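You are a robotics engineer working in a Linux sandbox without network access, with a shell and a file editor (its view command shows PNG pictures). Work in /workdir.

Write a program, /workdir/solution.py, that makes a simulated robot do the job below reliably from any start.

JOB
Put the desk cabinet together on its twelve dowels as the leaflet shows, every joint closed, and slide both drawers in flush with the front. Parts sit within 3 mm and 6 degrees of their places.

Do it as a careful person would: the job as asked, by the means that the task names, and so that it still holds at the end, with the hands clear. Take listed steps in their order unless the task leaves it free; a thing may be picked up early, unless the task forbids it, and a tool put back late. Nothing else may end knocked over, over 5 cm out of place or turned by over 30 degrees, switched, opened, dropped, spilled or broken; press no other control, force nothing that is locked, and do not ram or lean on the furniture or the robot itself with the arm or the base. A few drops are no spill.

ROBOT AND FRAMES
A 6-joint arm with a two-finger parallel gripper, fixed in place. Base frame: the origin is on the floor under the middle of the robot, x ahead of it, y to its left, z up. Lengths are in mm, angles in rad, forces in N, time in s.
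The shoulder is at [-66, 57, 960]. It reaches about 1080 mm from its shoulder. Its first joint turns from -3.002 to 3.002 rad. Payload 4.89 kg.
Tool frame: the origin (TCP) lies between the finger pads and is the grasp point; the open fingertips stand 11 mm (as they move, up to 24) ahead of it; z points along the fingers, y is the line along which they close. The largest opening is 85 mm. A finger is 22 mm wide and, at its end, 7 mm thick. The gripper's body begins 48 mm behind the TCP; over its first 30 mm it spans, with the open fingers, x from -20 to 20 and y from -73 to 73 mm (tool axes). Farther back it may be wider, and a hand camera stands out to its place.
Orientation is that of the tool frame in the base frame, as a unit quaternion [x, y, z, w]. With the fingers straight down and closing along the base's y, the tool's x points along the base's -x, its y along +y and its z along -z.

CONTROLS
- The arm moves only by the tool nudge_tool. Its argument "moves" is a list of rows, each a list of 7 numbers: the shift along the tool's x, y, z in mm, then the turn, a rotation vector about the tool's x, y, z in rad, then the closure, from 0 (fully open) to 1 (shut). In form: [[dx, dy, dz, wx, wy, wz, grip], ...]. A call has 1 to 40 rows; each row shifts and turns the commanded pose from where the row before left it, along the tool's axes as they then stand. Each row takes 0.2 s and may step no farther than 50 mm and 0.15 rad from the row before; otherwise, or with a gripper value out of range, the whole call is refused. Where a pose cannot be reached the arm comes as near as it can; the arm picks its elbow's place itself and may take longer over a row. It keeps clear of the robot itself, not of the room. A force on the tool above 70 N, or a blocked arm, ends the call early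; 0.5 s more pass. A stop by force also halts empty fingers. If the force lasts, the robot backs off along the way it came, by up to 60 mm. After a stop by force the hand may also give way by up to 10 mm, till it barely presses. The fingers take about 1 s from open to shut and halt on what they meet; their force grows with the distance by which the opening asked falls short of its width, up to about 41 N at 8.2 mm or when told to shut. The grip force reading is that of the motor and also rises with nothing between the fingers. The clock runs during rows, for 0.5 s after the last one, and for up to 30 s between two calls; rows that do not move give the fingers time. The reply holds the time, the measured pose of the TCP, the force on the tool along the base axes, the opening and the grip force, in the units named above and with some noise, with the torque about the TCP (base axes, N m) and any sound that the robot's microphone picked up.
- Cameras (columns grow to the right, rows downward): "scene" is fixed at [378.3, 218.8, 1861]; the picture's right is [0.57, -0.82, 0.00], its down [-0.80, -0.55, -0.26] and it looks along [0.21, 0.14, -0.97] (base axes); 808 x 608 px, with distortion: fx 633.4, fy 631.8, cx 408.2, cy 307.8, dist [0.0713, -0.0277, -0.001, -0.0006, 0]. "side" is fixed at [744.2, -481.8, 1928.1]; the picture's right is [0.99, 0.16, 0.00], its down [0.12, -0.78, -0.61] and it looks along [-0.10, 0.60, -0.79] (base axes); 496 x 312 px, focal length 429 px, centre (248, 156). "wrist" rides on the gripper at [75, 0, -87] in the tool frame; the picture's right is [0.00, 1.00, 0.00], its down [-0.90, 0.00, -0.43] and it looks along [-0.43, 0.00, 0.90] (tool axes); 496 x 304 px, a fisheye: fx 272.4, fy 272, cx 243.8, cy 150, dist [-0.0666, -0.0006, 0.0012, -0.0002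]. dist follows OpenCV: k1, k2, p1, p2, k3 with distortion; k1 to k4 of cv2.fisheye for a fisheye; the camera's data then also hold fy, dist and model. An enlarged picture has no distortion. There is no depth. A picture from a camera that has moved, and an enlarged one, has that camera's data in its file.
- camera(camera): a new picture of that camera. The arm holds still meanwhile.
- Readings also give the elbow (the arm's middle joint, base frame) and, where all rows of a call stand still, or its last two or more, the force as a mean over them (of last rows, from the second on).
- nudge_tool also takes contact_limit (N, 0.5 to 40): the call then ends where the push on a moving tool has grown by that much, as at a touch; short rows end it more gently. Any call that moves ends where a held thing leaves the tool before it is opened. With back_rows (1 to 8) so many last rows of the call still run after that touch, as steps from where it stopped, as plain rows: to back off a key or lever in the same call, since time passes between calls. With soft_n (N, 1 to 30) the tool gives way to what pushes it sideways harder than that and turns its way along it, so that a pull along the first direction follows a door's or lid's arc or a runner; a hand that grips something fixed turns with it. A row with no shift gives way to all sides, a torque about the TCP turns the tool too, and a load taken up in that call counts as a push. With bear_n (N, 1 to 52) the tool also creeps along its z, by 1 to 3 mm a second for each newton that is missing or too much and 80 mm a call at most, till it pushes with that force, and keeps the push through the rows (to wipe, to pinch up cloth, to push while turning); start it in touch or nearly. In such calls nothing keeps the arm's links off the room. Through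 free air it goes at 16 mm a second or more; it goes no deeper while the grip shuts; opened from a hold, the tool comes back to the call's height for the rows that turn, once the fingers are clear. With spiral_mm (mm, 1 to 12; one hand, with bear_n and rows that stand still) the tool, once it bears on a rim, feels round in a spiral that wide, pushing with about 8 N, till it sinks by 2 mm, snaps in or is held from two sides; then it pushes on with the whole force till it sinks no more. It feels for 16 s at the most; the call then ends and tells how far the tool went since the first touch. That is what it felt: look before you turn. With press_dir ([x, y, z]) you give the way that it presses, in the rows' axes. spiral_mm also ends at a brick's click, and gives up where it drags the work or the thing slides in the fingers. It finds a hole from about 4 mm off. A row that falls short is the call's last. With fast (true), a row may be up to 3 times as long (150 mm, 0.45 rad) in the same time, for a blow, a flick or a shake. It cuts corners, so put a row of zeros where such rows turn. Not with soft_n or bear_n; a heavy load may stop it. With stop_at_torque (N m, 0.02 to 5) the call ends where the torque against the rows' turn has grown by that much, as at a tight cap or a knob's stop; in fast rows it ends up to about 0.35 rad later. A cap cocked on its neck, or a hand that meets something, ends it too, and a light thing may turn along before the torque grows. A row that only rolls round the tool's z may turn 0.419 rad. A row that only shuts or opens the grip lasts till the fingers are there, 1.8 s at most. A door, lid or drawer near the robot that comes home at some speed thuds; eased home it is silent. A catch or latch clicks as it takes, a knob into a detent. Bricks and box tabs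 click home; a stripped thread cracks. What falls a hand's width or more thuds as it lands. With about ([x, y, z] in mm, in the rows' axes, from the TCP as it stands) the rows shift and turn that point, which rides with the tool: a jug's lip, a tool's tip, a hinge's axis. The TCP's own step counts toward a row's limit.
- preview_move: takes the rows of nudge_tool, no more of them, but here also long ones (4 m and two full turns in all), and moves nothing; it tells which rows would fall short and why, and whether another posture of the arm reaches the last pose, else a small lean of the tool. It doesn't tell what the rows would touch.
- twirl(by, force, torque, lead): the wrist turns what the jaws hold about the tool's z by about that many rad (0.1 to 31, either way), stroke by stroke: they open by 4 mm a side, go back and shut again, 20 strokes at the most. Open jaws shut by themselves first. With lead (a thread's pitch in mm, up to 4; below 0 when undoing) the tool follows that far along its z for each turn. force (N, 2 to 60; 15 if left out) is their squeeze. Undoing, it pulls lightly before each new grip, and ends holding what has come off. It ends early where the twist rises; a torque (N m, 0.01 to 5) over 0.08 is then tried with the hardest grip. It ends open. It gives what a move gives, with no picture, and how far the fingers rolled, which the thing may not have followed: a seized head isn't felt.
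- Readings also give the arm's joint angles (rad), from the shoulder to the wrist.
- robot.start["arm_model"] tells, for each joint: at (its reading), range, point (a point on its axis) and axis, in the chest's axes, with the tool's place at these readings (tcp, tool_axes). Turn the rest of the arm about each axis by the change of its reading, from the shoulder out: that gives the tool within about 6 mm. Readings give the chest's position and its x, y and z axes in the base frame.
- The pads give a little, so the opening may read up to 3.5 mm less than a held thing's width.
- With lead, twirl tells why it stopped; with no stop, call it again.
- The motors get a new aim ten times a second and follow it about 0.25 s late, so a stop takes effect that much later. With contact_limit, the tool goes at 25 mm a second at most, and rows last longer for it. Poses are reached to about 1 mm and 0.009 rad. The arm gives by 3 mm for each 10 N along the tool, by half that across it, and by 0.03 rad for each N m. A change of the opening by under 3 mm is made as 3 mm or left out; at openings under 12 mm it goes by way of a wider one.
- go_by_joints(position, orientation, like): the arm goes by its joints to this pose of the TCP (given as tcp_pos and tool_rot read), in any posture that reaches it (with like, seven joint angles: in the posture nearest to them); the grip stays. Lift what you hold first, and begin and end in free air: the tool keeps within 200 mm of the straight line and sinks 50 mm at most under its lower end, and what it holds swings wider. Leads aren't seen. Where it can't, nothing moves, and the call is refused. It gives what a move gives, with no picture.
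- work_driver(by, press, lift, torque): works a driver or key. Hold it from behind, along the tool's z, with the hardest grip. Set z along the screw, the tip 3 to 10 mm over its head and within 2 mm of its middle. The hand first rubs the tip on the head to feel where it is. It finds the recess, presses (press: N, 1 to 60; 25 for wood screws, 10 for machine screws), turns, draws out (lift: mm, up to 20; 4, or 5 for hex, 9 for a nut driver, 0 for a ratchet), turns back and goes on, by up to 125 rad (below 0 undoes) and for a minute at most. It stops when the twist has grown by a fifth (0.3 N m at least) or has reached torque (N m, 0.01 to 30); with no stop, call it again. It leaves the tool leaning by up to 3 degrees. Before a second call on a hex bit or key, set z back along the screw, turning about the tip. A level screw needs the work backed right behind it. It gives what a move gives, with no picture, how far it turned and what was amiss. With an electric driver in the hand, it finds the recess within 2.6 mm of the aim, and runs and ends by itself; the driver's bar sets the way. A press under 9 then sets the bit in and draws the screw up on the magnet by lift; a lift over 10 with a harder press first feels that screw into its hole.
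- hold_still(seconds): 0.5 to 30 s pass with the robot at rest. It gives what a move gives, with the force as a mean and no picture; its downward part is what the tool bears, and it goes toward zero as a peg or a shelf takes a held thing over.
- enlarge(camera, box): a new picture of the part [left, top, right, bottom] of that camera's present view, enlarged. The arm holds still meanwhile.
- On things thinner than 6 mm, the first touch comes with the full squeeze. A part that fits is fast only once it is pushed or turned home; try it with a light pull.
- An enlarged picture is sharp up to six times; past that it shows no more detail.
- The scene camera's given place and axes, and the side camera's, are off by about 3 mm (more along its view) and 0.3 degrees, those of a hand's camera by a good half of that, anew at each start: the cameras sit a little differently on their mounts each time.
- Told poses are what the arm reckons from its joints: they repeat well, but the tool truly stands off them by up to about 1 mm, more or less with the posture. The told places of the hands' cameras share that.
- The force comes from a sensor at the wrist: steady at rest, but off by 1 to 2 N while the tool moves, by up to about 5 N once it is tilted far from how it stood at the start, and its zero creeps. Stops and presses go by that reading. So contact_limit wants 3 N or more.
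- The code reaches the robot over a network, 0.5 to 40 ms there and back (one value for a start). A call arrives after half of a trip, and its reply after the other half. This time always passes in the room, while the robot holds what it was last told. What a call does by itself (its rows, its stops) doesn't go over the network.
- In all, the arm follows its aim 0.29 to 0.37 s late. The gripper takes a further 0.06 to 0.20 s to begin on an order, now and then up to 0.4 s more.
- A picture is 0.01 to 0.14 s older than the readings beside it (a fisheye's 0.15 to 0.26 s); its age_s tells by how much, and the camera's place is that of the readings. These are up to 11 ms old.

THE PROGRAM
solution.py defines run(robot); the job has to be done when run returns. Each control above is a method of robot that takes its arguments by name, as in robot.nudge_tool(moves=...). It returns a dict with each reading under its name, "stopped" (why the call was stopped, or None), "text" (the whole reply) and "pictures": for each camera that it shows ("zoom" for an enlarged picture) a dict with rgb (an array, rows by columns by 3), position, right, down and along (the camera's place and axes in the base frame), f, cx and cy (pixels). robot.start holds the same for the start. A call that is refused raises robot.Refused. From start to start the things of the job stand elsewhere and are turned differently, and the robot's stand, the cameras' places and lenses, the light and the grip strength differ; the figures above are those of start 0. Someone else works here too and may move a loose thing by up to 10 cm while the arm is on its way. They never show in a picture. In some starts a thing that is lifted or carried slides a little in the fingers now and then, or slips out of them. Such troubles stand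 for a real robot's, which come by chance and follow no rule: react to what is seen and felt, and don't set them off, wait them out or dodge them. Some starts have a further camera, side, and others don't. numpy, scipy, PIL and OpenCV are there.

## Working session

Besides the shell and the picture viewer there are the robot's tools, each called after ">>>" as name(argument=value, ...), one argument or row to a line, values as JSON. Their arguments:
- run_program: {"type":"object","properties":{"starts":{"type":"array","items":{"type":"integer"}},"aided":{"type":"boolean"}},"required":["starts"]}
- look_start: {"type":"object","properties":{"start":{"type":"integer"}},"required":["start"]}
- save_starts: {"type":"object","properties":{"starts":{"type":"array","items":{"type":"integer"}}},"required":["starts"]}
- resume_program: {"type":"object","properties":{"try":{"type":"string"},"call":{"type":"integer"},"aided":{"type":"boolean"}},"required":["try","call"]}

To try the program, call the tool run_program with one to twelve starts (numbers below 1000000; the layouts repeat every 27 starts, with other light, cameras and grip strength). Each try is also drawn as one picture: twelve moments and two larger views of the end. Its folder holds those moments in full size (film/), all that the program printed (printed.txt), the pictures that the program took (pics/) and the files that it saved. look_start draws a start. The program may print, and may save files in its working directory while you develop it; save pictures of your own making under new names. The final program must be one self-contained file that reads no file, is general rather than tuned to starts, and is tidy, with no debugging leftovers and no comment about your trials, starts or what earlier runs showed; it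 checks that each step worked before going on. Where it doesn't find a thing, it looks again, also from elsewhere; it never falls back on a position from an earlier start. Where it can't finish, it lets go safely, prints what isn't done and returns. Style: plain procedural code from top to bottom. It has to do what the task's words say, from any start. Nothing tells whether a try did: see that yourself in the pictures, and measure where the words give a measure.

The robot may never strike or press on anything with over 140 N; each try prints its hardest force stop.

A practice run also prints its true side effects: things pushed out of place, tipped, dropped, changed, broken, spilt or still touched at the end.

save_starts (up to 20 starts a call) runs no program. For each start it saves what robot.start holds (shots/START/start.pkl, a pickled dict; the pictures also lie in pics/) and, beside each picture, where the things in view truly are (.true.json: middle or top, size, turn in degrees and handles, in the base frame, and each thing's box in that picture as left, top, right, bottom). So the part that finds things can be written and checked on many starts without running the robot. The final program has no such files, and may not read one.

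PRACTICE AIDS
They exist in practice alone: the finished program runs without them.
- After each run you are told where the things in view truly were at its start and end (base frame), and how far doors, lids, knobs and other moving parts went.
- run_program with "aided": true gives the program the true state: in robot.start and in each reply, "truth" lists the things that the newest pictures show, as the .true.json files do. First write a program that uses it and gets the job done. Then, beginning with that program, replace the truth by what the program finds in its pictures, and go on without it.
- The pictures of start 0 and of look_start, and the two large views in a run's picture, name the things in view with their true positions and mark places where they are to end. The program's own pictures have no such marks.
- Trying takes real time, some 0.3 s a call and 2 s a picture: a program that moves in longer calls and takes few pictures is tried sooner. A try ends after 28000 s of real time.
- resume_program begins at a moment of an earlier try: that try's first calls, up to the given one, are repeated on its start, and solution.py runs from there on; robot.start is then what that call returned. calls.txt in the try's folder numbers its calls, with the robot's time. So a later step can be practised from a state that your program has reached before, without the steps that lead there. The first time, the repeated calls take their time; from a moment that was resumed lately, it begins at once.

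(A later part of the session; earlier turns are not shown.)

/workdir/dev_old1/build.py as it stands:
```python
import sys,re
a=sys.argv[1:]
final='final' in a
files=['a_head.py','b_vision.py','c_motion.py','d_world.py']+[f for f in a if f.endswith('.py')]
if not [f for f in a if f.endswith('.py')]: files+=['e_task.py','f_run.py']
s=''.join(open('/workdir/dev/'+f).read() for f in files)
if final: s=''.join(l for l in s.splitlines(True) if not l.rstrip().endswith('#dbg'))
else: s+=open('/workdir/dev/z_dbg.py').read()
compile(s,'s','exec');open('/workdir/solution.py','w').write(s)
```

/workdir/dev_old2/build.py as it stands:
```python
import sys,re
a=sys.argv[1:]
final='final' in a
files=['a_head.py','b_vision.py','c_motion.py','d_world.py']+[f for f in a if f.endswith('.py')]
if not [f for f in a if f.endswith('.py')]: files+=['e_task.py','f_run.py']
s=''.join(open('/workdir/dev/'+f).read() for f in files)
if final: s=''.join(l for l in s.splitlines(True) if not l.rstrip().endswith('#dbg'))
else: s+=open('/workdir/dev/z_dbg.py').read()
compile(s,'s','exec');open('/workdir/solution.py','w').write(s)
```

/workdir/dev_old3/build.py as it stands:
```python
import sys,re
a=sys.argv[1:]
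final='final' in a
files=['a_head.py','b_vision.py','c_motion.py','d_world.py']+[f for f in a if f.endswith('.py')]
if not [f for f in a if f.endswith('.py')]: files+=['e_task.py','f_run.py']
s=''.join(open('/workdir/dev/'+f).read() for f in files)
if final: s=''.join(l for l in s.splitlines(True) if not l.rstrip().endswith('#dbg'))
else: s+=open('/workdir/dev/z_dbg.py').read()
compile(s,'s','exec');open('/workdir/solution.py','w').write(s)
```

```bash
cd /workdir; cat dev/f_run.py
```

```text
# ---------------------------------------------------------------- dowels, uprights, back panels and top

def part_for(place, shape):
    """The part that is meant for this place; at first, the nearest one of its kind that is left."""
    if place not in S["places"]:
        left = [thing for thing in S["things"] if thing["shape"] is shape and thing["name"] not in S["places"].values()]
        S["places"][place] = min(left, key=lambda thing: distance(known(thing)[:3, 3]) if pose_of(thing) is not None else 1e4)["name"]
    return named(S["places"][place])


def upright_at(x):
    return named(S["places"]["upright", x])


def uprights_beside(bay):
    return [upright_at(x) for x in UPRIGHT_X if abs(x - bay) < 60]


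def between_uprights(bay, y):
    """The middle between the two uprights of a bay, at this depth."""
    return np.mean([T[0, 3] + T[0, 0] / T[1, 0] * (y - T[1, 3]) for T in (upright["seat"] for upright in uprights_beside(bay))])


def insert(thing, way_in, turns, depth, force, beside=(), aside=0):
    """Takes the thing and puts it into the cabinet, unless it is there."""
    base = named("base")
    if thing["host"] != "base":
        path = [known(base) @ seat for seat in way_in()]
        take(thing, [path[-1] @ turn for turn in turns], path[0] @ inv(path[-1]))
        if not put_in(base, way_in, turns, depth, force, beside, aside):
            raise Trouble("the %s did not go in" % thing["name"])


def drive_home(thing, seat, points, force):
    """Presses on these points of a thing that is in the cabinet until it is down on its seat."""
    base = named("base")
    for _ in range(3):
        above = max(0.0, thing["seat"][2, 3] - seat[2, 3])
        lacks = [push_home(at(known(base) @ seat, point), above, force) for point in points]
        if min(lacks) < -3:
            raise lose(thing, "is not in its place")
        thing["seat"][2, 3] = seat[2, 3] + (max(lacks) - 0.5 if max(lacks) > 1.2 else 0)
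        if max(lacks) <= 1.2:
            return
        force = min(force + 12, 62)
    if max(lacks) > 2.2:
        raise lose(thing, "stands %.1f mm proud" % max(lacks))


def fit_dowel(x, y, upper):
    dowel = part_for(("dowel", x, y, upper), DOWEL)

    def seat(depth):
        if upper:
            mouth = min(at(upright_at(x)["seat"], [(end, 0, UPRIGHT_HEIGHT) for end in HOLE_Y]), key=lambda p: abs(p[1] - y))
            return pose(mouth - [0, 0, depth])
        return shift(x, y, BASE_TOP - depth)

    turns = [pose(yaw=k * math.pi / 6) for k in range(12)]
    insert(dowel, lambda: straight_down(seat(9), 9), turns, 9, 16, [upright_at(x)] if upper else [])
    dowel["stands on"] = upright_at(x)["name"] if upper else None
    drive_home(dowel, seat(UPRIGHT_HOLE_DEPTH if upper else BASE_HOLE_DEPTH), [(0, 0, DOWEL_LENGTH)], 48)


def upright_seat(x):
    return pose((x * 1.003, 0, BASE_TOP), QUARTER)


def fit_upright(x):
    upright, depth = part_for(("upright", x), UPRIGHT), DOWEL_LENGTH - BASE_HOLE_DEPTH
    insert(upright, lambda: straight_down(upright_seat(x), depth), HALF_TURNS, depth, 18)
    drive_home(upright, upright_seat(x), [(0, 0, UPRIGHT_HEIGHT)], 30)


def fit_panel(bay):
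    """The panel just fits between the uprights, so it goes down between them askew, is set straight, and then goes to its groove."""
    panel = part_for(("panel", bay), PANEL)

    def place(y, z, yaw=0.0):
        return pose((between_uprights(bay, y), y, BASE_TOP + z), yaw)

    def way_in():
        return [place(35, UPRIGHT_HEIGHT + 16, 0.5), place(35, 5, 0.5), place(35, 5), place(GROOVE_Y, 5), place(GROOVE_Y, -GROOVE_DEPTH)]

    insert(panel, way_in, HALF_TURNS, GROOVE_DEPTH, 12, uprights_beside(bay))
    drive_home(panel, way_in()[-1], [(0, 0, PANEL_HEIGHT)], 20)


def fit_top():
    top, depth = named("top"), DOWEL_LENGTH - UPRIGHT_HOLE_DEPTH

    def seat():
        middle = np.mean([upright_at(x)["seat"][:2, 3] for x in UPRIGHT_X], 0)
        return pose(np.r_[middle, BASE_TOP + UPRIGHT_HEIGHT])

    insert(top, lambda: straight_down(seat(), depth), HALF_TURNS, depth, 25, aside=165)
    drive_home(top, seat(), [(x, 0, TOP_THICKNESS) for x in (-98, 98)], 40)


# ---------------------------------------------------------------- sliding the cabinet to where the work can be done

def cabinet_will_do(T, drawers_too, spare=0.0):
    """Whether the arm reaches all uprights with the cabinet at T, and if asked, whether the drawers have their way in."""
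    points = [(x, 0, 0) for x in UPRIGHT_X] + [(x, -190, 0) for x in BAY_X if drawers_too]
    if distance(at(T, points)).max() > 888 - spare:
        return False
    leaflet = named("leaflet")
    if not drawers_too or leaflet["T"] is None:
        return True
    hand = at(T, [(x, -200, z) for x in BAY_X for z in (130, 200, 270)])
    leaflet = solids(LEAFLET, leaflet["T"])
    return gap(hand, leaflet, 70.0) > spare and gap(points_on(drawer_lane(), T, 20), leaflet) > spare + 2


def cabinet_path(drawers_too):
    """The poses through which the cabinet can be slid between the other things to the nearest place that will do, or None."""
    base = named("base")
    now, start, units = known(base), np.array([24, 24, 27]), np.array([15, 15, 0.125])

    def pose_at(node):
        x, y, turn = (node - start) * units
        return pose(now[:3, 3] + [x, y, 0], yaw_of(now) + turn)

    clearance = clearance_map(bodies([base]))
    footprint = surface([((-117, -65, 0), (117, 65, 1))], 13)[::2]
    xs, ys, turns = (np.arange(-n, n + 1) * size for n, size in zip(start, units))
    places = now[:3, 3] + np.stack(np.meshgrid(xs, ys, [0], indexing="ij"), -1)
    least = np.stack([read_off(S["chart"], clearance, places + at(pose(yaw=yaw_of(now) + turn), footprint)).min(-1) for turn in turns], -1)
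    free = (least >= np.clip(least[tuple(start)], 2.5, 7)) & (distance(places) > 500) & (distance(places) < 900)
    toll = np.pad(np.where(free, 1 + 10 / np.maximum(least, 1), np.inf)[1:-1, 1:-1, 1:-1], 1, constant_values=np.inf)
    hops = [np.array(hop) for hop in itertools.product((-1, 0, 1), repeat=3) if any(hop)]
    far = np.full(toll.shape, np.inf)
    far[tuple(start)] = 0
    for _, hop in itertools.product(range(50), hops):
        here, there = overlap(far.shape, hop)
        far[here] = np.minimum(far[here], far[there] + toll[here] * np.linalg.norm(hop))
    ends = np.argwhere((far < np.inf) & (least > 11))
    ends = ends[np.argsort(far[tuple(ends.T)])]
    nodes = [next((node for node in ends if cabinet_will_do(pose_at(node), drawers_too, 14)), None)]
    if nodes[0] is None:
        return None
    while far[tuple(nodes[-1])] > 0:
        node = nodes[-1]
        nodes.append(node + min(hops, key=lambda hop: far[tuple(node + hop)] + toll[tuple(node)] * np.linalg.norm(hop)))
    return [pose_at(node) for node in ndimage.uniform_filter1d(np.array([start] + nodes[::-1] + nodes[:1], float), 3, 0, mode="nearest")]


def slide_cabinet(path):
    """Slides the cabinet through these poses by its middle upright."""
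    base, upright = named("base"), upright_at(0)
    others = bodies([base])

    def goes_along(grip):
        tools = np.array(path) @ upright["seat"] @ grip["hold"]
        return strain(tools).max() < 1.5 and all(hand_gap(T, grip["open"], others) > 4 for T in tools[::2])

    grips = [grip for grip in grips_of(UPRIGHT) if grip["cost"] < 0.6 and goes_along(grip)]
    grip = grips and plan(upright, [path[-1] @ upright["seat"]], LIFT, grips)
    square = min((upright_seat(0) @ turn for turn in HALF_TURNS), key=lambda T: abs(yaw_of(T @ inv(upright["seat"]))))
    dbg("slide cabinet", path[-1][:3, 3] - path[0][:3, 3], math.degrees(yaw_of(path[-1] @ inv(path[0]))), len(path)) #dbg
    if not grip or not pick(upright, grip, 0):
        raise Trouble("the cabinet could not be taken by its middle upright")
    try:
        seat = inv(base["T"]) @ pose_of(upright)
        move([tool_for(T @ inv(path[0]) @ base["T"] @ seat) for T in path[1:]], 6, rest=3, contact_limit=18)
        base["T"] = pose(np.r_[pose_of(upright)[:2, 3], S["desk"]], yaw_of(pose_of(upright) @ inv(seat)))
        look(base)
        move([tool_for(base["T"] @ square)], 3, rest=1)
    finally:
        let_go(base, square)


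def settle_cabinet(drawers_too):
    """Slides the cabinet, if the rest of the job cannot be done where it stands."""
    base = named("base")
    for _ in range(6):
        if cabinet_will_do(known(base), drawers_too):
            return
        survey()
        path = cabinet_path(drawers_too)
        if path is not None:
            slide_cabinet(list(itertools.takewhile(lambda T: abs(yaw_of(T @ inv(path[0]))) < 1.75, path)))
            continue
        loose = [thing for thing in S["things"] if not thing["host"] and (thing["shape"] is DRAWER or thing["shape"] is TOP)]
        nearest = min(loose, key=lambda thing: np.linalg.norm((known(thing) - base["T"])[:2, 3]))
        if not drawers_too or not move_thing(nearest, lambda: np.linalg.norm((nearest["T"] - base["T"])[:2, 3]) > 320):
            return


# ---------------------------------------------------------------- the drawers

def tell_drawers():
    """Tells the drawers apart by the colour of one's front, against its plain wooden rim."""
    drawers = sorted((thing for thing in S["things"] if thing["shape"] is DRAWER), key=lambda thing: distance(known(thing)[:3, 3]))
    drawers = drawers[::-1] if S["troubles"] % 2 else drawers
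    drawer = drawers[0]
    yaw = yaw_of(drawer["T"]) + QUARTER
    outer = math.cos(yaw - bearing(drawer["T"][:3, 3])) > 0
    view_of(at(drawer["T"], (0, -50, 40)), yaw if outer else yaw + math.pi, 250)
    view = look(drawer)

    def warmth(points):
        points = at(drawer["T"], points)
        points = points[~hidden(view["T"][:3, 3], points, bodies() + view["hand"])]
        if len(points) < 4:
            raise Trouble("the drawer's front is hidden")
        uv = project(view, points).astype(np.float32)
        colour = np.median(cv2.remap(view["img"], uv[None, :, 0], uv[None, :, 1], cv2.INTER_LINEAR)[0], 0)
        return colour[0] - colour[2]

    across = np.arange(-32, 33, 8)
    front = warmth([(x, y, z) for x in across for y in (DRAWER_FRONT - 0.3, -45.3) for z in (44, 50)])
    front -= warmth([(x, -51.5, 58) for x in across])
    dbg("front colour", front) #dbg
    if abs(front) < 0.15:
        raise Trouble("the drawer's colour is not clear")
    for thing, bay in zip(drawers, BAY_X if front > 0 else BAY_X[::-1]):
        thing["name"] = "yellow drawer" if bay < 0 else "teal drawer"
        S["places"]["drawer", bay] = thing["name"]


def look_at_front(bay):
    """Looks at the cabinet from the front and corrects how its base, uprights and top stand. Gives the picture."""
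    base = named("base")
    view_of(at(known(base), (bay, FRONT_Y - 10, 50)), yaw_of(base["T"]) + QUARTER, 220)
    view = look(base)
    others = [body for guest in guests(base) for body in solids(guest["shape"], pose_of(guest))]
    T, score, _ = fit([view], BASE, base["T"], PLAY, None, others)
    dbg("  base alone", (inv(base["T"]) @ T)[:3, 3], round(1000 * yaw_of(inv(base["T"]) @ T)), round(score, 2)) #dbg
    if score > 0.5:
        base["T"] = pose(np.r_[T[:2, 3], S["desk"]], yaw_of(T))
    for part in [named("top")] + [upright_at(x) for x in UPRIGHT_X]:
        look_in_seat(part, view, span=None)
    return view


def start_drawer(drawer, bay):
    """Carries the drawer into its bay far enough to stay there by itself."""
    base = named("base")

    def place(depth, lift, aside=0.0):
        return known(base) @ shift(between_uprights(bay, FRONT_Y) + aside, FRONT_Y + depth - DRAWER_BACK, BASE_TOP + lift)

    for other in [thing for thing in S["things"] if thing["shape"] is DRAWER and not thing["host"] and thing is not drawer]:
        if not held() and gap(points_on(drawer_lane([bay]), known(base), 12), solids(DRAWER, known(other))) < 8:
            survey()
            move_thing(other)
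            if gap(points_on(drawer_lane([bay]), known(base), 12), solids(DRAWER, known(other))) < 8:
                raise Trouble("the %s is in the way" % other["name"])
    if not held():
        look_at_front(bay)
    take(drawer, [place(78, 1)], place(-14, 4) @ inv(place(78, 1)))
    travel(tool_for(place(-14, 4)))
    for aside in (0, 1, -1, 0, 2, -2):
        look_in_hand()
        look(base)
        move([tool_for(place(-5, 4, aside))], 10)
        if not touch(tool_for(place(14, 4, aside)), 3.5, 1.5):
            touch(tool_for(place(78, 1.5)), 7, 4)
        depth = at(inv(base["T"]) @ pose_of(drawer), (0, DRAWER_BACK, 0))[1] - FRONT_Y
        dbg("  drawer depth", round(depth, 1), S["force"]) #dbg
        if depth > 70:
            touch(raised(S["aim"], -5), 3, 1.5)
            return let_go(base, inv(base["T"]) @ place(depth, 0))
        move([tool_for(place(-14, 4, aside))], 8, rest=3)
    raise Trouble("the %s did not go into its bay" % drawer["name"])


def push_drawer(drawer, by):
    """Pushes the drawer in by its knob, with the side of the shut fingers."""
    T = known(named("base"))
    inward = T[:3, 1]
    tip = at(pose_of(drawer), (0, KNOB_END - 11, 24 + fingertip(0)))
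    tools = [pointing_down(tip, yaw_of(T) + turn) for turn in (QUARTER, -QUARTER)]
    tool = min(tools, key=lambda T: abs(posture(T)[5] - posture(S["aim"])[5]) + 10 * (not reachable(T, 4)))
    travel(pose(-6 * inward) @ tool, 0)
    touch(pose(by * inward) @ tool, 12 + 6 * S["troubles"], 3 if by > 6 else 1)
    drawer["seat"] = shift(y=(S["tool"][:3, 3] - tip) @ inward) @ drawer["seat"]
    move([pose(-10 * inward) @ S["aim"]], 10)


def pull_drawer(drawer, by):
    """Pulls the drawer out by its knob."""
    base = named("base")
    grip = plan(drawer, [known(drawer)], np.eye(4), grips_of(KNOB))
    if not grip or not pick(drawer, grip, 0):
        raise Trouble("the %s could not be taken by its knob" % drawer["name"])
    try:
        touch(pose(-by * base["T"][:3, 1]) @ S["aim"], 15, 1)
    finally:
        let_go(base, inv(base["T"]) @ pose_of(drawer))


def make_flush(bay):
    """Moves the drawer until its front is flush with the cabinet's. Gives the number of moves that it took."""
    drawer = named(S["places"]["drawer", bay])
    for moves in range(8):
        S["grip"] = SHUT
        view = look_at_front(bay)
        if not any(look_in_seat(drawer, view, [1, 3, 0.3, 0.004, 0.004, 0.01], (1, span, 0, 0, 0, 0)) for span in (10, 45)):
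            raise lose(drawer, "is not seen in its bay")
        proud = FRONT_Y - at(drawer["seat"], (0, DRAWER_FRONT, 0))[1]
        dbg("  proud", round(proud, 2)) #dbg
        if abs(proud) < 1.2 + 0.15 * moves:
            return moves
        if proud > 0:
            push_drawer(drawer, proud - (4 if proud > 7 else 0.6))
        else:
            pull_drawer(drawer, -proud)
    raise Trouble("the %s does not stay flush" % drawer["name"])


def fit_drawer(bay):
    if ("drawer", bay) not in S["places"]:
        tell_drawers()
    drawer = named(S["places"]["drawer", bay])
    if drawer["host"] != "base":
        start_drawer(drawer, bay)
    make_flush(bay)


def check_drawers():
    """One drawer may move while the other is pushed, so both are looked at until neither needs a move."""
    if all(sum(make_flush(bay) for bay in BAY_X) for _ in range(4)):
        raise Trouble("the drawers do not stay flush")


# ---------------------------------------------------------------- the whole job

def return_rack():
    """Puts the rack back, if it had to be moved."""
    rack = named("rack")
    if "home" in rack and (rack is held() or np.linalg.norm((known(rack) - rack["home"])[:2, 3]) > 20):
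        take(rack, [rack["home"]], LIFT)
        set_down(rack["home"])


def find_all():
    survey()
    calibrate()


def recover():
    """Gets the hand into free air after trouble and looks where everything is."""
    note(S["robot"].hold_still(seconds=1.5))
    S.update(aim=S["tool"], adrift=True)
    if held() and S["opening"] < held()["grip"]["width"] / 2:
        lose(held(), "fell")
    if held():
        touch(raised(S["aim"], 25), 15, 5)
        look_in_hand()
    else:
        touch(S["aim"] @ shift(z=-35), 15, 5)
    survey()
    if held() and S["troubles"] % 2 == 0:
        move_thing(held())


def give_up():
    """Sets down what the hand holds and gets it clear of the desk."""
    for _ in range(3):
        try:
            recover()
            if held() and not move_thing(held()):
                spot = free_spots(held(), np.eye(4))[0][:3, 3]
                travel(pointing_down(spot + [0, 0, 180], bearing(spot)))
                touch(raised(S["aim"], -160), 3.5)
                let_go(None, pose_of(held()))
            return park()
        except (Trouble, S["robot"].Refused, ValueError, IndexError) as trouble:
            print("letting go: %s" % trouble)


def begin(robot):
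    S.clear()
    S.update(robot=robot, things=[], places={}, grips={}, troubles=0, desk=DESK_HEIGHT, mount=np.eye(4), scene_error=np.eye(4),
             grip=FULL_OPENING, adrift=True)
    note(robot.start)
    learn_arm(robot.start)
    pictures = robot.start["pictures"]
    S.update(aim=S["tool"], lens=pictures["wrist"], eye=inv(S["tool"]) @ as_view(pictures["wrist"])["T"], overview=as_view(pictures["scene"]))
    for name, shape in [("leaflet", LEAFLET), ("top", TOP), ("base", BASE), ("drawer 1", DRAWER), ("drawer 2", DRAWER), ("dowel block", HOLDER),
                        ("rack", RACK), ("upright 1", UPRIGHT), ("upright 2", UPRIGHT), ("upright 3", UPRIGHT)]:
        add_thing(name, shape)
    for k, p in enumerate(HOLDER_SEATS):
        add_thing("dowel %d" % (k + 1), DOWEL, "dowel block", pose(p))
    for k, p in enumerate(RACK_SEATS):
        add_thing("back panel %d" % (k + 1), PANEL, "rack", pose(p))


def run(robot):
    begin(robot)
    steps = [("find the parts", find_all, ())]
    steps += [("lower dowel", fit_dowel, (x, y, False)) for x in UPRIGHT_X for y in HOLE_Y]
    steps += [("middle upright", fit_upright, (0,)), ("bring the cabinet within reach", settle_cabinet, (False,))]
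    steps += [("outer upright", fit_upright, (x,)) for x in UPRIGHT_X[::2]]
    steps += [("make room for the drawers", settle_cabinet, (True,))]
    steps += [("back panel", fit_panel, (x,)) for x in BAY_X]
    steps += [("upper dowel", fit_dowel, (x, y, True)) for x in UPRIGHT_X for y in HOLE_Y]
    steps += [("top", fit_top, ())] + [("drawer", fit_drawer, (x,)) for x in BAY_X]
    steps += [("put the rack back", return_rack, ()), ("check the drawers", check_drawers, ()), ("clear the hand", park, ())]
    first = dbg_resume(robot) #dbg
    for k, (name, task, where) in enumerate(steps):
        if k < first: continue #dbg
        dbg_step(k, name, where) #dbg
        for attempt in range(7):
            S["troubles"] = attempt
            try:
                if attempt:
                    recover()
                task(*where)
                break
            except (Trouble, robot.Refused, ValueError, IndexError) as trouble:
                print("%s: %s" % (name, trouble))
                dbg_error(trouble) #dbg
        else:
            give_up()
            print("Not done: " + ", ".join(name for name, _, _ in steps[k:]))
            return
    print("The cabinet is together and both drawers are in.")
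```

```bash
cd /workdir; cat dev/z_dbg.py; cat dev/build.py dev/res.py dev/cases.py; cat dev/resume.txt; ls runs
```

```text
# ---- debugging
import pickle, time, os
np.set_printoptions(precision=1, suppress=True, linewidth=170)
DBG = dict(n=0, t0=time.time(), calls=0, log=open("log.txt", "w") if os.path.basename(os.getcwd()) not in ("workdir", "dev") else None)
SHAPES = dict(BASE=BASE, UPRIGHT=UPRIGHT, PANEL=PANEL, TOP=TOP, DRAWER=DRAWER, DOWEL=DOWEL, HOLDER=HOLDER, RACK=RACK, LEAFLET=LEAFLET)
_print = print


def print(*a):
    _print("[%.0f]" % S["reply"]["time_s"], *a, flush=True)
    dbg("!!!!", *a)


def dbg(*a):
    _print("[%.0f]" % S["reply"]["time_s"], *a, flush=True, file=DBG["log"])


def dbg_move(reply, options):
    extra = [l for l in reply["text"].split("\n") if l.split(":")[0] not in ("time_s", "tcp_pos", "tool_rot", "contact_force", "moment", "gripper_width",
             "grasp_force", "joint angles", "elbow", "chest position", "chest axes", "mean force") and not l.startswith("joints allow") and "changed by as much" not in l]
    if extra:
        dbg("     mv", options, "p", S["tool"][:3, 3], "F", S["force"], "M", reply["moment"], "w", S["opening"], " / ".join(extra)[:230])


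def dbg_fit(name, view, items, others=()):
    im = cv2.resize(view["rgb"], None, fx=1.5, fy=1.5, interpolation=cv2.INTER_CUBIC)
    for shape, T in items:
        p = edge_profiles(view, shape, T, others, 2)
        if p:
            w, v = nearest_edge(p, offsets(p, T), 1.2)
            for q, x in zip(p["uv"], v):
                cv2.circle(im, tuple(int(a) for a in np.round(((q + 0.5) * 1.5 - 0.5) * 8)), 9, (0, 255, 0) if x > 0.4 else (255, 0, 0), -1, cv2.LINE_AA, 3)
    DBG["n"] += 1
    cv2.putText(im, "%d %s t=%.0f" % (DBG["n"], name, S["reply"]["time_s"]), (5, 22), 0, 0.7, (255, 255, 0), 2)
    cv2.imwrite("f%04d_%03d_%s.jpg" % (S["reply"]["time_s"], DBG["n"], name.replace(" ", "_")), im[..., ::-1], [cv2.IMWRITE_JPEG_QUALITY, 80])


def dbg_step(k, name, where):
    dbg("=== step", k, name, where, "real %.0f cpu %.0f" % (time.time() - DBG["t0"], time.process_time()))
    state = {key: v for key, v in S.items() if key not in ("robot", "reply", "grips")}
    state["things"] = [dict(t, shape=next(n for n, s in SHAPES.items() if s is t["shape"])) for t in S["things"]]
    small = lambda v: dict(v, img=v["img"][..., :1].astype(np.uint8), rgb=None)
    state["overview"] = small(S["overview"]); state["lens"] = dict(S["lens"], rgb=S["lens"]["rgb"][..., :1] * 0)
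    if "chart" in S: state["chart"] = dict(x=S["chart"]["x"].astype(np.float32), y=S["chart"]["y"].astype(np.float32), desk=S["chart"]["desk"], cell=S["chart"]["cell"])
    import gzip
    pickle.dump((k, state), gzip.open("state%02d_%.1f.pkl" % (k, S["reply"]["time_s"]), "wb", 1))


def load_state(path):
    import gzip
    k, state = pickle.load(gzip.open(path, "rb"))
    S.update(state, grips={})
    for t in S["things"]:
        t["shape"] = SHAPES[t["shape"]]
    return k


_begin = begin


def begin(robot):
    if robot.start["time_s"] < 1:
        return _begin(robot)
    S["robot"] = robot
    note(robot.start)


def dbg_resume(robot):
    if robot.start["time_s"] < 1:
        return 0
    k = load_state(open("/workdir/dev/resume.txt").read().strip())
    note(robot.start)
    S["adrift"] = True
    return k


def _record(function):
    def wrapped(*a):
        import sys
        view = function(*a)
        caller = sys._getframe(1)
        thing = caller.f_locals.get("thing")
        state = {key: S[key] for key in ("tool", "opening", "mount", "desk", "scene_error", "eye", "places", "aim") if key in S}
        state["things"] = [dict(t, shape=next(n for n, s in SHAPES.items() if s is t["shape"])) for t in S["things"]]
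        small = dict(view, img=None, rgb=cv2.imencode(".png", view["rgb"])[1])
        with open("cases.pkl", "ab") as f:
            pickle.dump(dict(t=S["reply"]["time_s"], caller=caller.f_code.co_name, name=thing["name"] if isinstance(thing, dict) else None, state=state, view=small), f)
        return view
    return wrapped


wrist_view, scene_view = _record(wrist_view), _record(scene_view)


def dbg_error(trouble):
    if not isinstance(trouble, Trouble):
        import traceback
        dbg(traceback.format_exc())
import sys
a=sys.argv[1:]
final='final' in a
files=['a_head.py','b_vision.py','c_motion.py','d_world.py','e_task.py','f_run.py']
s=''.join(open('/workdir/dev/'+f).read() for f in files)
if final: s=''.join(l for l in s.splitlines(True) if not l.rstrip().endswith('#dbg'))
else: s+=''.join(open('/workdir/dev/'+f).read() for f in ['z_dbg.py']+[f for f in a if f.endswith('.py')])
compile(s,'s','exec');open('/workdir/solution.py','w').write(s)
import sys,glob,re
run=glob.glob('/workdir/runs/%03d_*'%int(sys.argv[1]))
run=[r for r in run if len(sys.argv)<4 or r.endswith('start'+sys.argv[3])][0]
f=sorted(glob.glob(run+'/state%02d_*.pkl'%int(sys.argv[2])))[-1]
t=float(re.search(r'_([\d.]+)\.pkl',f).group(1))
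calls=[l.split() for l in open(run+'/calls.txt') if l[0].isdigit()]
c=[c for c in calls if abs(float(c[1])-t)<0.051][-1]
open('/workdir/dev/resume.txt','w').write(f)
print(run.split('/')[-1],'call',c)
"""Offline access to recorded pictures with the program's state."""
import glob, sys, copy
exec(compile(open('/workdir/solution.py').read(),'/workdir/solution.py','exec'))
sys.path.insert(0,'/workdir')
from mont import mont
S["reply"]=dict(time_s=0)
def cases(run):
    f=open(glob.glob('/workdir/runs/%s*/cases.pkl'%run)[0],'rb')
    while True:
        try: yield pickle.load(f)
        except EOFError: return
def enter(c):
    global wrist_view, scene_view
    S.update(copy.deepcopy(c["state"])); S["reply"]=dict(time_s=c["t"])
    for t in S["things"]: t["shape"]=SHAPES[t["shape"]]
    rgb=cv2.imdecode(c["view"]["rgb"],1)
    view=dict(c["view"],rgb=rgb,img=np.log(rgb.astype(np.float32)+20))
    wrist_view=scene_view=lambda *a: view
    return view
SHOWN=[]
def dbg_fit(name,view,items,others=()):
    im=cv2.resize(view["rgb"],None,fx=1.5,fy=1.5,interpolation=cv2.INTER_CUBIC)
    for shape,T in items:
        p=edge_profiles(view,shape,T,others,2)
        if p:
            w,v=nearest_edge(p,offsets(p,T),1.2)
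            for q,x in zip(p["uv"],v): cv2.circle(im,tuple(int(a) for a in np.round(((q+0.5)*1.5-0.5)*8)),9,(0,255,0) if x>0.4 else (255,0,0),-1,cv2.LINE_AA,3)
    cv2.putText(im,"%s t=%.0f"%(name,S["reply"]["time_s"]),(5,22),0,0.7,(255,255,0),2)
    SHOWN.append(im)
/workdir/runs/019_start8/state22_709.5.pkl002_start2
003_start2
004_start2
005_start2
006_start2
007_start2
008_start2
009_start2
010_start2
011_start2
012_start2
013_start2
014_start2
015_start8
016_start8
017_start8
018_start8
019_start8
020_start0
020_start1
020_start3
020_start5
```

```bash
cd /workdir; python3 dev/build.py
```

```text
(no output)
```

>>> run_program(
  starts=[1],
)

```text
start 1: the program ran to its end; ended at 1214 s after 702 calls; force stops 0; side effects: none; picture: runs/021_start1/film.png
truly, at the start (base frame, mm): cabinet base middle [730.0, 465.0, 750.0], turned -43.0 degrees; beech dowel middle [389.0, 541.0, 762.0], turned -46.0 degrees; beech dowel middle [417.0, 512.0, 762.0], turned -46.0 degrees; beech dowel middle [445.0, 483.0, 762.0], turned -46.0 degrees; beech dowel middle [473.0, 454.0, 762.0], turned -46.0 degrees; beech dowel middle [418.0, 568.0, 762.0], turned -46.0 degrees; beech dowel middle [446.0, 540.0, 762.0], turned -46.0 degrees; beech dowel middle [474.0, 511.0, 762.0], turned -46.0 degrees; beech dowel middle [501.0, 482.0, 762.0], turned -46.0 degrees; beech dowel middle [447.0, 596.0, 762.0], turned -46.0 degrees; beech dowel middle [475.0, 567.0, 762.0], turned -46.0 degrees; beech dowel middle [502.0, 539.0, 762.0], turned -46.0 degrees; beech dowel middle [530.0, 510.0, 762.0], turned -46.0 degrees; cabinet upright middle [686.0, 213.0, 770.0], turned -149.0 degrees; cabinet upright middle [820.0, 155.0, 770.0], turned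 -51.0 degrees; cabinet upright middle [706.0, 303.0, 770.0], turned -138.0 degrees
truly, at the end (base frame, mm): cabinet base middle [729.0, 463.0, 750.0], turned -43.0 degrees; beech dowel middle [756.0, 493.0, 764.0], turned -74.0 degrees; beech dowel middle [702.0, 434.0, 764.0], turned -73.0 degrees; beech dowel middle [677.0, 566.0, 764.0], turned -42.0 degrees; beech dowel middle [623.0, 507.0, 764.0], turned -32.0 degrees; beech dowel middle [677.0, 566.0, 817.0], turned -76.0 degrees; beech dowel middle [622.0, 508.0, 817.0], turned -43.0 degrees; beech dowel middle [836.0, 419.0, 764.0], turned 142.0 degrees; beech dowel middle [781.0, 360.0, 764.0], turned -73.0 degrees; beech dowel middle [836.0, 420.0, 817.0], turned -111.0 degrees; beech dowel middle [781.0, 361.0, 817.0], turned -75.0 degrees; beech dowel middle [756.0, 493.0, 817.0], turned -43.0 degrees; beech dowel middle [702.0, 435.0, 817.0], turned -43.0 degrees; cabinet upright middle [729.0, 464.0, 791.0], turned -43.0 degrees; cabinet upright middle [809.0, 390.0, 791.0], turned -43.0 degrees; cabinet upright middle [650.0, 537.0, 791.0], turned -43.0 degrees
[241] lower dowel: the dowel 6 slipped in the fingers
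[638] upper dowel: the dowel 8 slipped in the fingers
[1078] drawer: the teal drawer is not where it was seen
[1214] The cabinet is together and both drawers are in.
```

```bash
cd /workdir; grep -v "^\[[0-9]*\]      mv\|  press " runs/021_start1/log.txt | cut -c1-200 | awk 'NR<60'; echo ...; grep -n "!!!!\|=== step" runs/021_start1/log.txt | cut -c1-150
```

```text
[0] === step 0 find the parts () real 0 cpu 0
[8]   found leaflet [907.6 561.7 737.8] -28 0.99 0.99
[8]   found top [529.6 784.  741. ] 37 0.91 0.91
[8]   found base [727.8 464.1 740.5] -43 0.88 0.88
[8]   found drawer 1 [891.8 354.5 737.2] -49 0.93 0.93
[8]   found drawer 2 [1037.8  267.   736.9] -17 0.92 0.92
[8]   found dowel block [457.5 525.9 740.7] 134 0.88 0.88
[8]   found rack [949.9  56.5 741.9] 123 0.91 0.91
[8]   found upright 1 [682.5 212.5 740.3] 121 0.91 0.91
[8]   found upright 2 [703.1 303.1 740.1] 132 0.9 0.9
[8]   found upright 3 [816.4 153.7 740.1] 39 0.85 0.85
[21] cal [728.8 463.9 741.5] [  -1.     0.9 -741.7] 0.97
[25] cal [730.9 465.3 741.4] [   6.2    0.4 -741.3] 0.91
[30] cal [730.4 466.4 741.7] [   0.1    0.4 -741.8] 0.98
[34] cal [730.2 464.8 741.4] [   6.6    2.3 -740.8] 0.95
[39] cal [728.1 465.4 741.1] [   0.1    2.3 -741.8] 0.97
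[42] cal [729.1 466.7 741.6] [  -1.4    2.4 -741.7] 0.97
[42] calibrated [729.6 465.7 740.5] -42.45282958797054 [0.6 0.5 1.3] [ 1.1  1.3 -0. ] rms 0.3876128485144018
[42] === step 1 lower dowel (-108.0, -40.0, False) real 31 cpu 8
[42] pick dowel 9 lean 0 room 5.6 [ 0.  0. 41.]  
[49]   look dowel block [ 0.7 -1.8  0.8] 8 0.83
[49]   look dowel block [ 0.7 -1.8  0.8] 8 0.83
[49]   seat dowel 9 [-0.1 -0.4  0.1] [ 0.6 -0.  -0. ] 0.79
[53]   gripped 9.9 [-0.7  0.6  0. ]
[57]   in hand dowel 9 [0.  0.1 0.3] [1.4 3.5 0. ] 0.98
[57]   look base [ 0.4  0.  -0.2] -2 0.96
[61]   lowered 7.3 [-0.1 -0.1]
[82]   lowered -3.4 [-0.5 -0.2]
[88]   touch 2.39
[91]   pressed -0.21
[92] === step 2 lower dowel (-108.0, 40.0, False) real 73 cpu 9
[92] pick dowel 10 lean 0 room 5.6 [ 0.  0. 41.]  
[97]   look dowel block [-0.1  0.   0.7] 0 0.84
[97]   look dowel block [-0.1  0.   0.7] 0 0.84
[97]   seat dowel 10 [-0.1 -0.4  0.1] [ 0.7  0.2 -0. ] 0.79
[102]   gripped 9.9 [-0.2  0.7  0.4]
[106]   in hand dowel 10 [-0.   0.  -0.2] [-0.3 -4.6  0. ] 0.93
[106]   look base [-0.2 -1.1 -0.2] 4 0.88
[106]   look base [-0.2 -1.1 -0.2] 4 0.88
[110]   lowered 7.9 [ 0.5 -0. ]
[132]   touch 1.19
[135]   pressed -0.41
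[135] === step 3 lower dowel (0.0, -40.0, False) real 108 cpu 10
[135] pick dowel 11 lean 0 room 5.6 [ 0.  0. 41.]  
[141]   look dowel block [0.1 0.3 0.3] 0 0.85
[141]   look dowel block [0.1 0.3 0.3] 0 0.85
[141]   seat dowel 11 [-0.  -0.2  0. ] [ 0.5  0.  -0. ] 0.77
[146]   gripped 9.9 [0.3 0.9 0.3]
[151]   in hand dowel 11 [0.  0.1 0.4] [ 1.4  3.6 -0. ] 0.98
[151]   look base [ 0.1 -0.5  0.2] -1 0.88
[151]   look base [ 0.1 -0.5  0.2] -1 0.88
[155]   lowered -1.1 [0.2 0.1]
[161]   touch -0.31
[164]   pressed -0.41
[165] === step 4 lower dowel (0.0, 40.0, False) real 130 cpu 10
[165] pick dowel 12 lean 0 room 5.6 [ 0.  0. 41.]  
[172]   look dowel block [ 0.1 -0.2  0.3] 0 0.85
[172]   look dowel block [ 0.1 -0.2  0.3] 0 0.85
[172]   seat dowel 12 [ 0.  -0.3  0.1] [ 0.6  0.2 -0. ] 0.76
...
1:[0] === step 0 find the parts () real 0 cpu 0
19:[42] === step 1 lower dowel (-108.0, -40.0, False) real 31 cpu 8
34:[92] === step 2 lower dowel (-108.0, 40.0, False) real 73 cpu 9
55:[135] === step 3 lower dowel (0.0, -40.0, False) real 108 cpu 10
68:[165] === step 4 lower dowel (0.0, 40.0, False) real 130 cpu 10
81:[197] === step 5 lower dowel (108.0, -40.0, False) real 153 cpu 11
94:[228] === step 6 lower dowel (108.0, 40.0, False) real 176 cpu 11
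101:[241] !!!! lower dowel: the dowel 6 slipped in the fingers
147:[336] === step 7 middle upright (0,) real 266 cpu 15
159:[372] === step 8 bring the cabinet within reach (False,) real 297 cpu 15
160:[372] === step 9 outer upright (-108.0,) real 297 cpu 15
179:[421] === step 10 outer upright (108.0,) real 351 cpu 15
192:[452] === step 11 make room for the drawers (True,) real 385 cpu 16
193:[452] === step 12 back panel (-54.0,) real 385 cpu 16
208:[498] === step 13 back panel (54.0,) real 432 cpu 16
233:[577] === step 14 upper dowel (-108.0, -40.0, True) real 522 cpu 17
257:[624] === step 15 upper dowel (-108.0, 40.0, True) real 587 cpu 18
264:[638] !!!! upper dowel: the dowel 8 slipped in the fingers
314:[762] === step 16 upper dowel (0.0, -40.0, True) real 696 cpu 28
339:[808] === step 17 upper dowel (0.0, 40.0, True) real 768 cpu 29
366:[855] === step 18 upper dowel (108.0, -40.0, True) real 847 cpu 30
381:[886] === step 19 upper dowel (108.0, 40.0, True) real 878 cpu 31
397:[921] === step 20 top () real 917 cpu 32
416:[977] === step 21 drawer (-54.0,) real 1038 cpu 32
462:[1040] === step 22 drawer (54.0,) real 1102 cpu 34
484:[1078] !!!! drawer: the teal drawer is not where it was seen
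537:[1178] === step 23 put the rack back () real 1236 cpu 59
538:[1178] === step 24 check the drawers () real 1236 cpu 59
611:[1208] === step 25 clear the hand () real 1263 cpu 61
612:[1214] !!!! The cabinet is together and both drawers are in.
```

View /workdir/runs/021_start1/film.png

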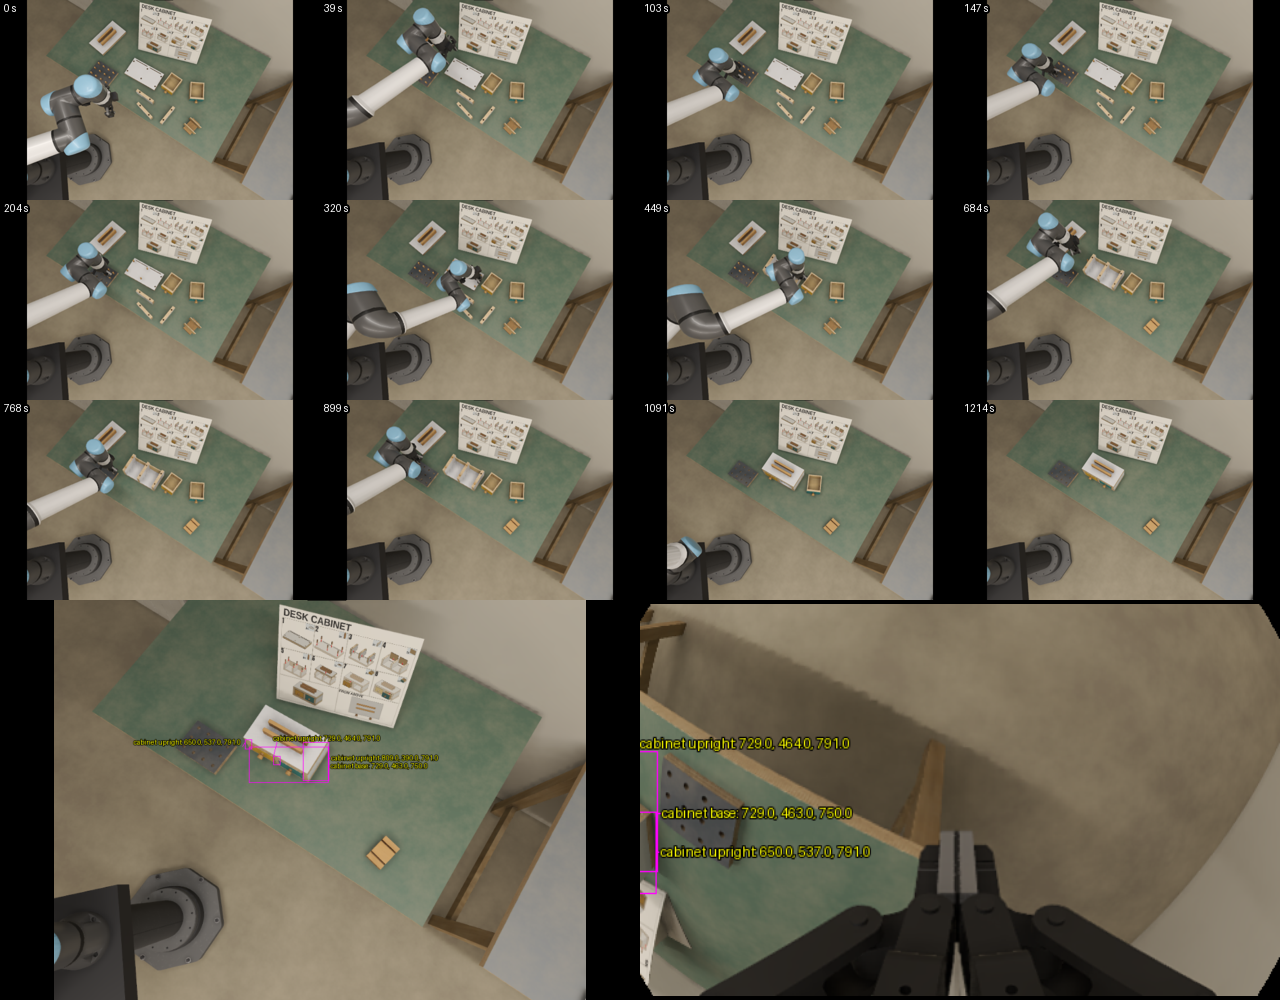

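```bash
cd /workdir; sed -n '19,55p;94,147p' runs/021_start1/log.txt | cut -c1-330
```

```text
[42] === step 1 lower dowel (-108.0, -40.0, False) real 31 cpu 8
[42] pick dowel 9 lean 0 room 5.6 [ 0.  0. 41.]  
[49]   look dowel block [ 0.7 -1.8  0.8] 8 0.83
[49]   look dowel block [ 0.7 -1.8  0.8] 8 0.83
[49]   seat dowel 9 [-0.1 -0.4  0.1] [ 0.6 -0.  -0. ] 0.79
[53]   gripped 9.9 [-0.7  0.6  0. ]
[57]   in hand dowel 9 [0.  0.1 0.3] [1.4 3.5 0. ] 0.98
[57]   look base [ 0.4  0.  -0.2] -2 0.96
[61]   lowered 7.3 [-0.1 -0.1]
[63]        press 7.2 [-1.8 -0.8  6.4]
[81]      mv {'bear_n': 10, 'spiral_mm': 3, 'press_dir': [0.004860233886820439, -0.0013680589386976896, 0.9999872531894123]} p [624.4 507.9 790.9] F [2.1 5.  7. ] M [0.11, -0.05, 0.01] w 9.7 the tool went since the first touch: [1.0, -0.6, -10.4]
[82]   lowered -3.4 [-0.5 -0.2]
[88]   touch 2.39
[90]        press -0.31 [ 0.6  0.6 13.5]
[91]   pressed -0.21
[92] === step 2 lower dowel (-108.0, 40.0, False) real 73 cpu 9
[92] pick dowel 10 lean 0 room 5.6 [ 0.  0. 41.]  
[97]   look dowel block [-0.1  0.   0.7] 0 0.84
[97]   look dowel block [-0.1  0.   0.7] 0 0.84
[97]   seat dowel 10 [-0.1 -0.4  0.1] [ 0.7  0.2 -0. ] 0.79
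[102]   gripped 9.9 [-0.2  0.7  0.4]
[106]   in hand dowel 10 [-0.   0.  -0.2] [-0.3 -4.6  0. ] 0.93
[106]   look base [-0.2 -1.1 -0.2] 4 0.88
[106]   look base [-0.2 -1.1 -0.2] 4 0.88
[110]   lowered 7.9 [ 0.5 -0. ]
[112]        press 5.95 [0.4 0.7 3.3]
[114]        press 4.95 [-0.4 -0.5  6.8]
[116]        press 3.85 [-0.3 -1.1  7.2]
[117]        press 3.15 [0.4 0.2 8.4]
[118]        press 3.15 [0.1 0.4 9.6]
[121]        press 3.15 [-0.4 -1.3  8.5]
[123]        press 0.05 [ 1.2  0.4 10.4]
[124]        press -1.95 [ 0.4  0.7 12. ]
[132]   touch 1.19
[134]        press -0.41 [-0.8 -0.6 15.4]
[135]   pressed -0.41
[135] === step 3 lower dowel (0.0, -40.0, False) real 108 cpu 10
[228] === step 6 lower dowel (108.0, 40.0, False) real 176 cpu 11
[228] pick dowel 6 lean 0 room 5.6 [ 0.  0. 41.]  
[234]   look dowel block [-0.1  0.   0.4] -1 0.83
[234]   look dowel block [-0.1  0.   0.4] -1 0.83
[234]   seat dowel 6 [-0.1 -0.3  0.1] [ 0.7  0.  -0. ] 0.77
[239]   gripped 9.9 [ 0.6  0.7 -0.1]
[241]      mv {} p [572.4 498.7 873.7] F [ 0.1  1.  -0.4] M [-0.17, 0.02, 0.0] w 0.0 stopped in row 5: the held thing left the tool; the commanded pose is now the measured one
[241] !!!! lower dowel: the dowel 6 slipped in the fingers
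[252]   check leaflet [-1.  -0.4 -0. ] 0.99
[252]   check top [ 0.  -0.1  1.1] 0.91
[252]   check base [-0.9  2.3 -0.8] 0.87
[252]   check drawer 1 [-1.1  0.2 -0.6] 0.93
[252]   check drawer 2 [-1.3  0.1 -0.7] 0.93
[252]   check dowel block [-1.   2.1  0.5] 0.87
[252]   check rack [-0.  0.  2.] 0.91
[252]   check upright 1 [ 0.  -0.   0.2] 0.91
[252]   check upright 2 [-0.1  0.1 -0. ] 0.9
[252]   check upright 3 [-0.  -0.   0.1] 0.85
[253]     guess dowel 6 [456.4 506.4 763.3] [47.4 87.8 -6.6] 0.89 0.89 37
[253]     guess dowel 6 [456.5 506.3 763.6] [-68.4  72.6  -7.4] 0.9 0.9 37
[253]     guess dowel 6 [456.6 505.9 764.5] [68. 73. -6.] 0.9 0.9 37
[253]     guess dowel 6 [456.5 506.2 763.9] [24.6 96.8 -6. ] 0.89 0.89 35
[253]     guess dowel 6 [456.3 506.4 763.4] [-0.2 99.8 -6.3] 0.91 0.91 35
[253]     guess dowel 6 [456.5 506.  764.1] [-24.8  96.7  -5.8] 0.91 0.91 35
[264]     inspected dowel 6 [457.1 505.3 763.6] [-83.1  55.6  -0.7] 0.86 0.86 [60, 60, 60, 60, 60, 59, 60, 37]
[264] pick dowel 6 lean 60 room 3.7 [ 0.  16.5 39.8]  pinch
[272]   look dowel 6 [ 0.7 -0.3  0. ] -1 0.67
[272]   look dowel 6 [-1.8 -0.9  0.1] -3 0.88
[277]   gripped 9.7 [-0.4  2.5  2.7]
[287]   in hand dowel 6 [-0.   0.2 -0.2] [-1.  -2.3 -0.4] 0.44
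[287]   in hand dowel 6 [0.1 0.2 3.7] [  -1.  -110.5   -0.5] 0.81
[287]   look base [-0.2 -0.5  0.6] 3 0.86
[287]   look base [-0.2 -0.5  0.6] 3 0.86
[292]   lowered 5.8 [1.3 0.8]
[293]        press 6.17 [2.  1.5 8.5]
[295]        press 5.77 [ 3.   0.6 14.7]
[296]        press 5.77 [ 1.   0.8 15.2]
[297]   in hand dowel 6 [0.  0.  0.1] [ 0.8  0.8 -0. ] 0.79
[297]   in hand dowel 6 [ 0.   0.  -2.5] [-0.1 -8.1 -0. ] 0.51
[297]   retreat 1 1
[303]   in hand dowel 6 [-0. -0. -0.] [  0.4 -13.1   0. ] 0.8
[303]   in hand dowel 6 [ 0.  -0.   0.4] [  0.8 -29.8   0. ] 0.81
[303]   look base [-0.1  0.   0.5] -1 0.85
[303]   look base [-0.1  0.   0.5] -1 0.85
[306]   lowered 7.4 [-0.  -0.4]
[308]        press 7.43 [-1.2 -1.1  4.7]
[310]        press 7.33 [1.8 1.2 8.8]
[320]      mv {'bear_n': 10, 'spiral_mm': 3, 'press_dir': [0.3914856247840502, -0.0002134520790930175, 0.9201841989654325]} p [821.9 416.1 796.5] F [0.3 2.2 0.9] M [-0.23, -0.03, -0.13] w 9.9 the tool went since the first touch: [-0.7, 0.0, -7.9] / stopped in row 4: it sank and bears again, or is held from two sides; the command
[321]   lowered -0.7 [0. 0.]
[330]   touch 6.49
[332]        press 1.99 [ 0.3  0.7 10.7]
[334]        press -0.71 [-3.1  0.3 25.1]
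[335]   pressed -0.51
[336] === step 7 middle upright (0,) real 266 cpu 15
```

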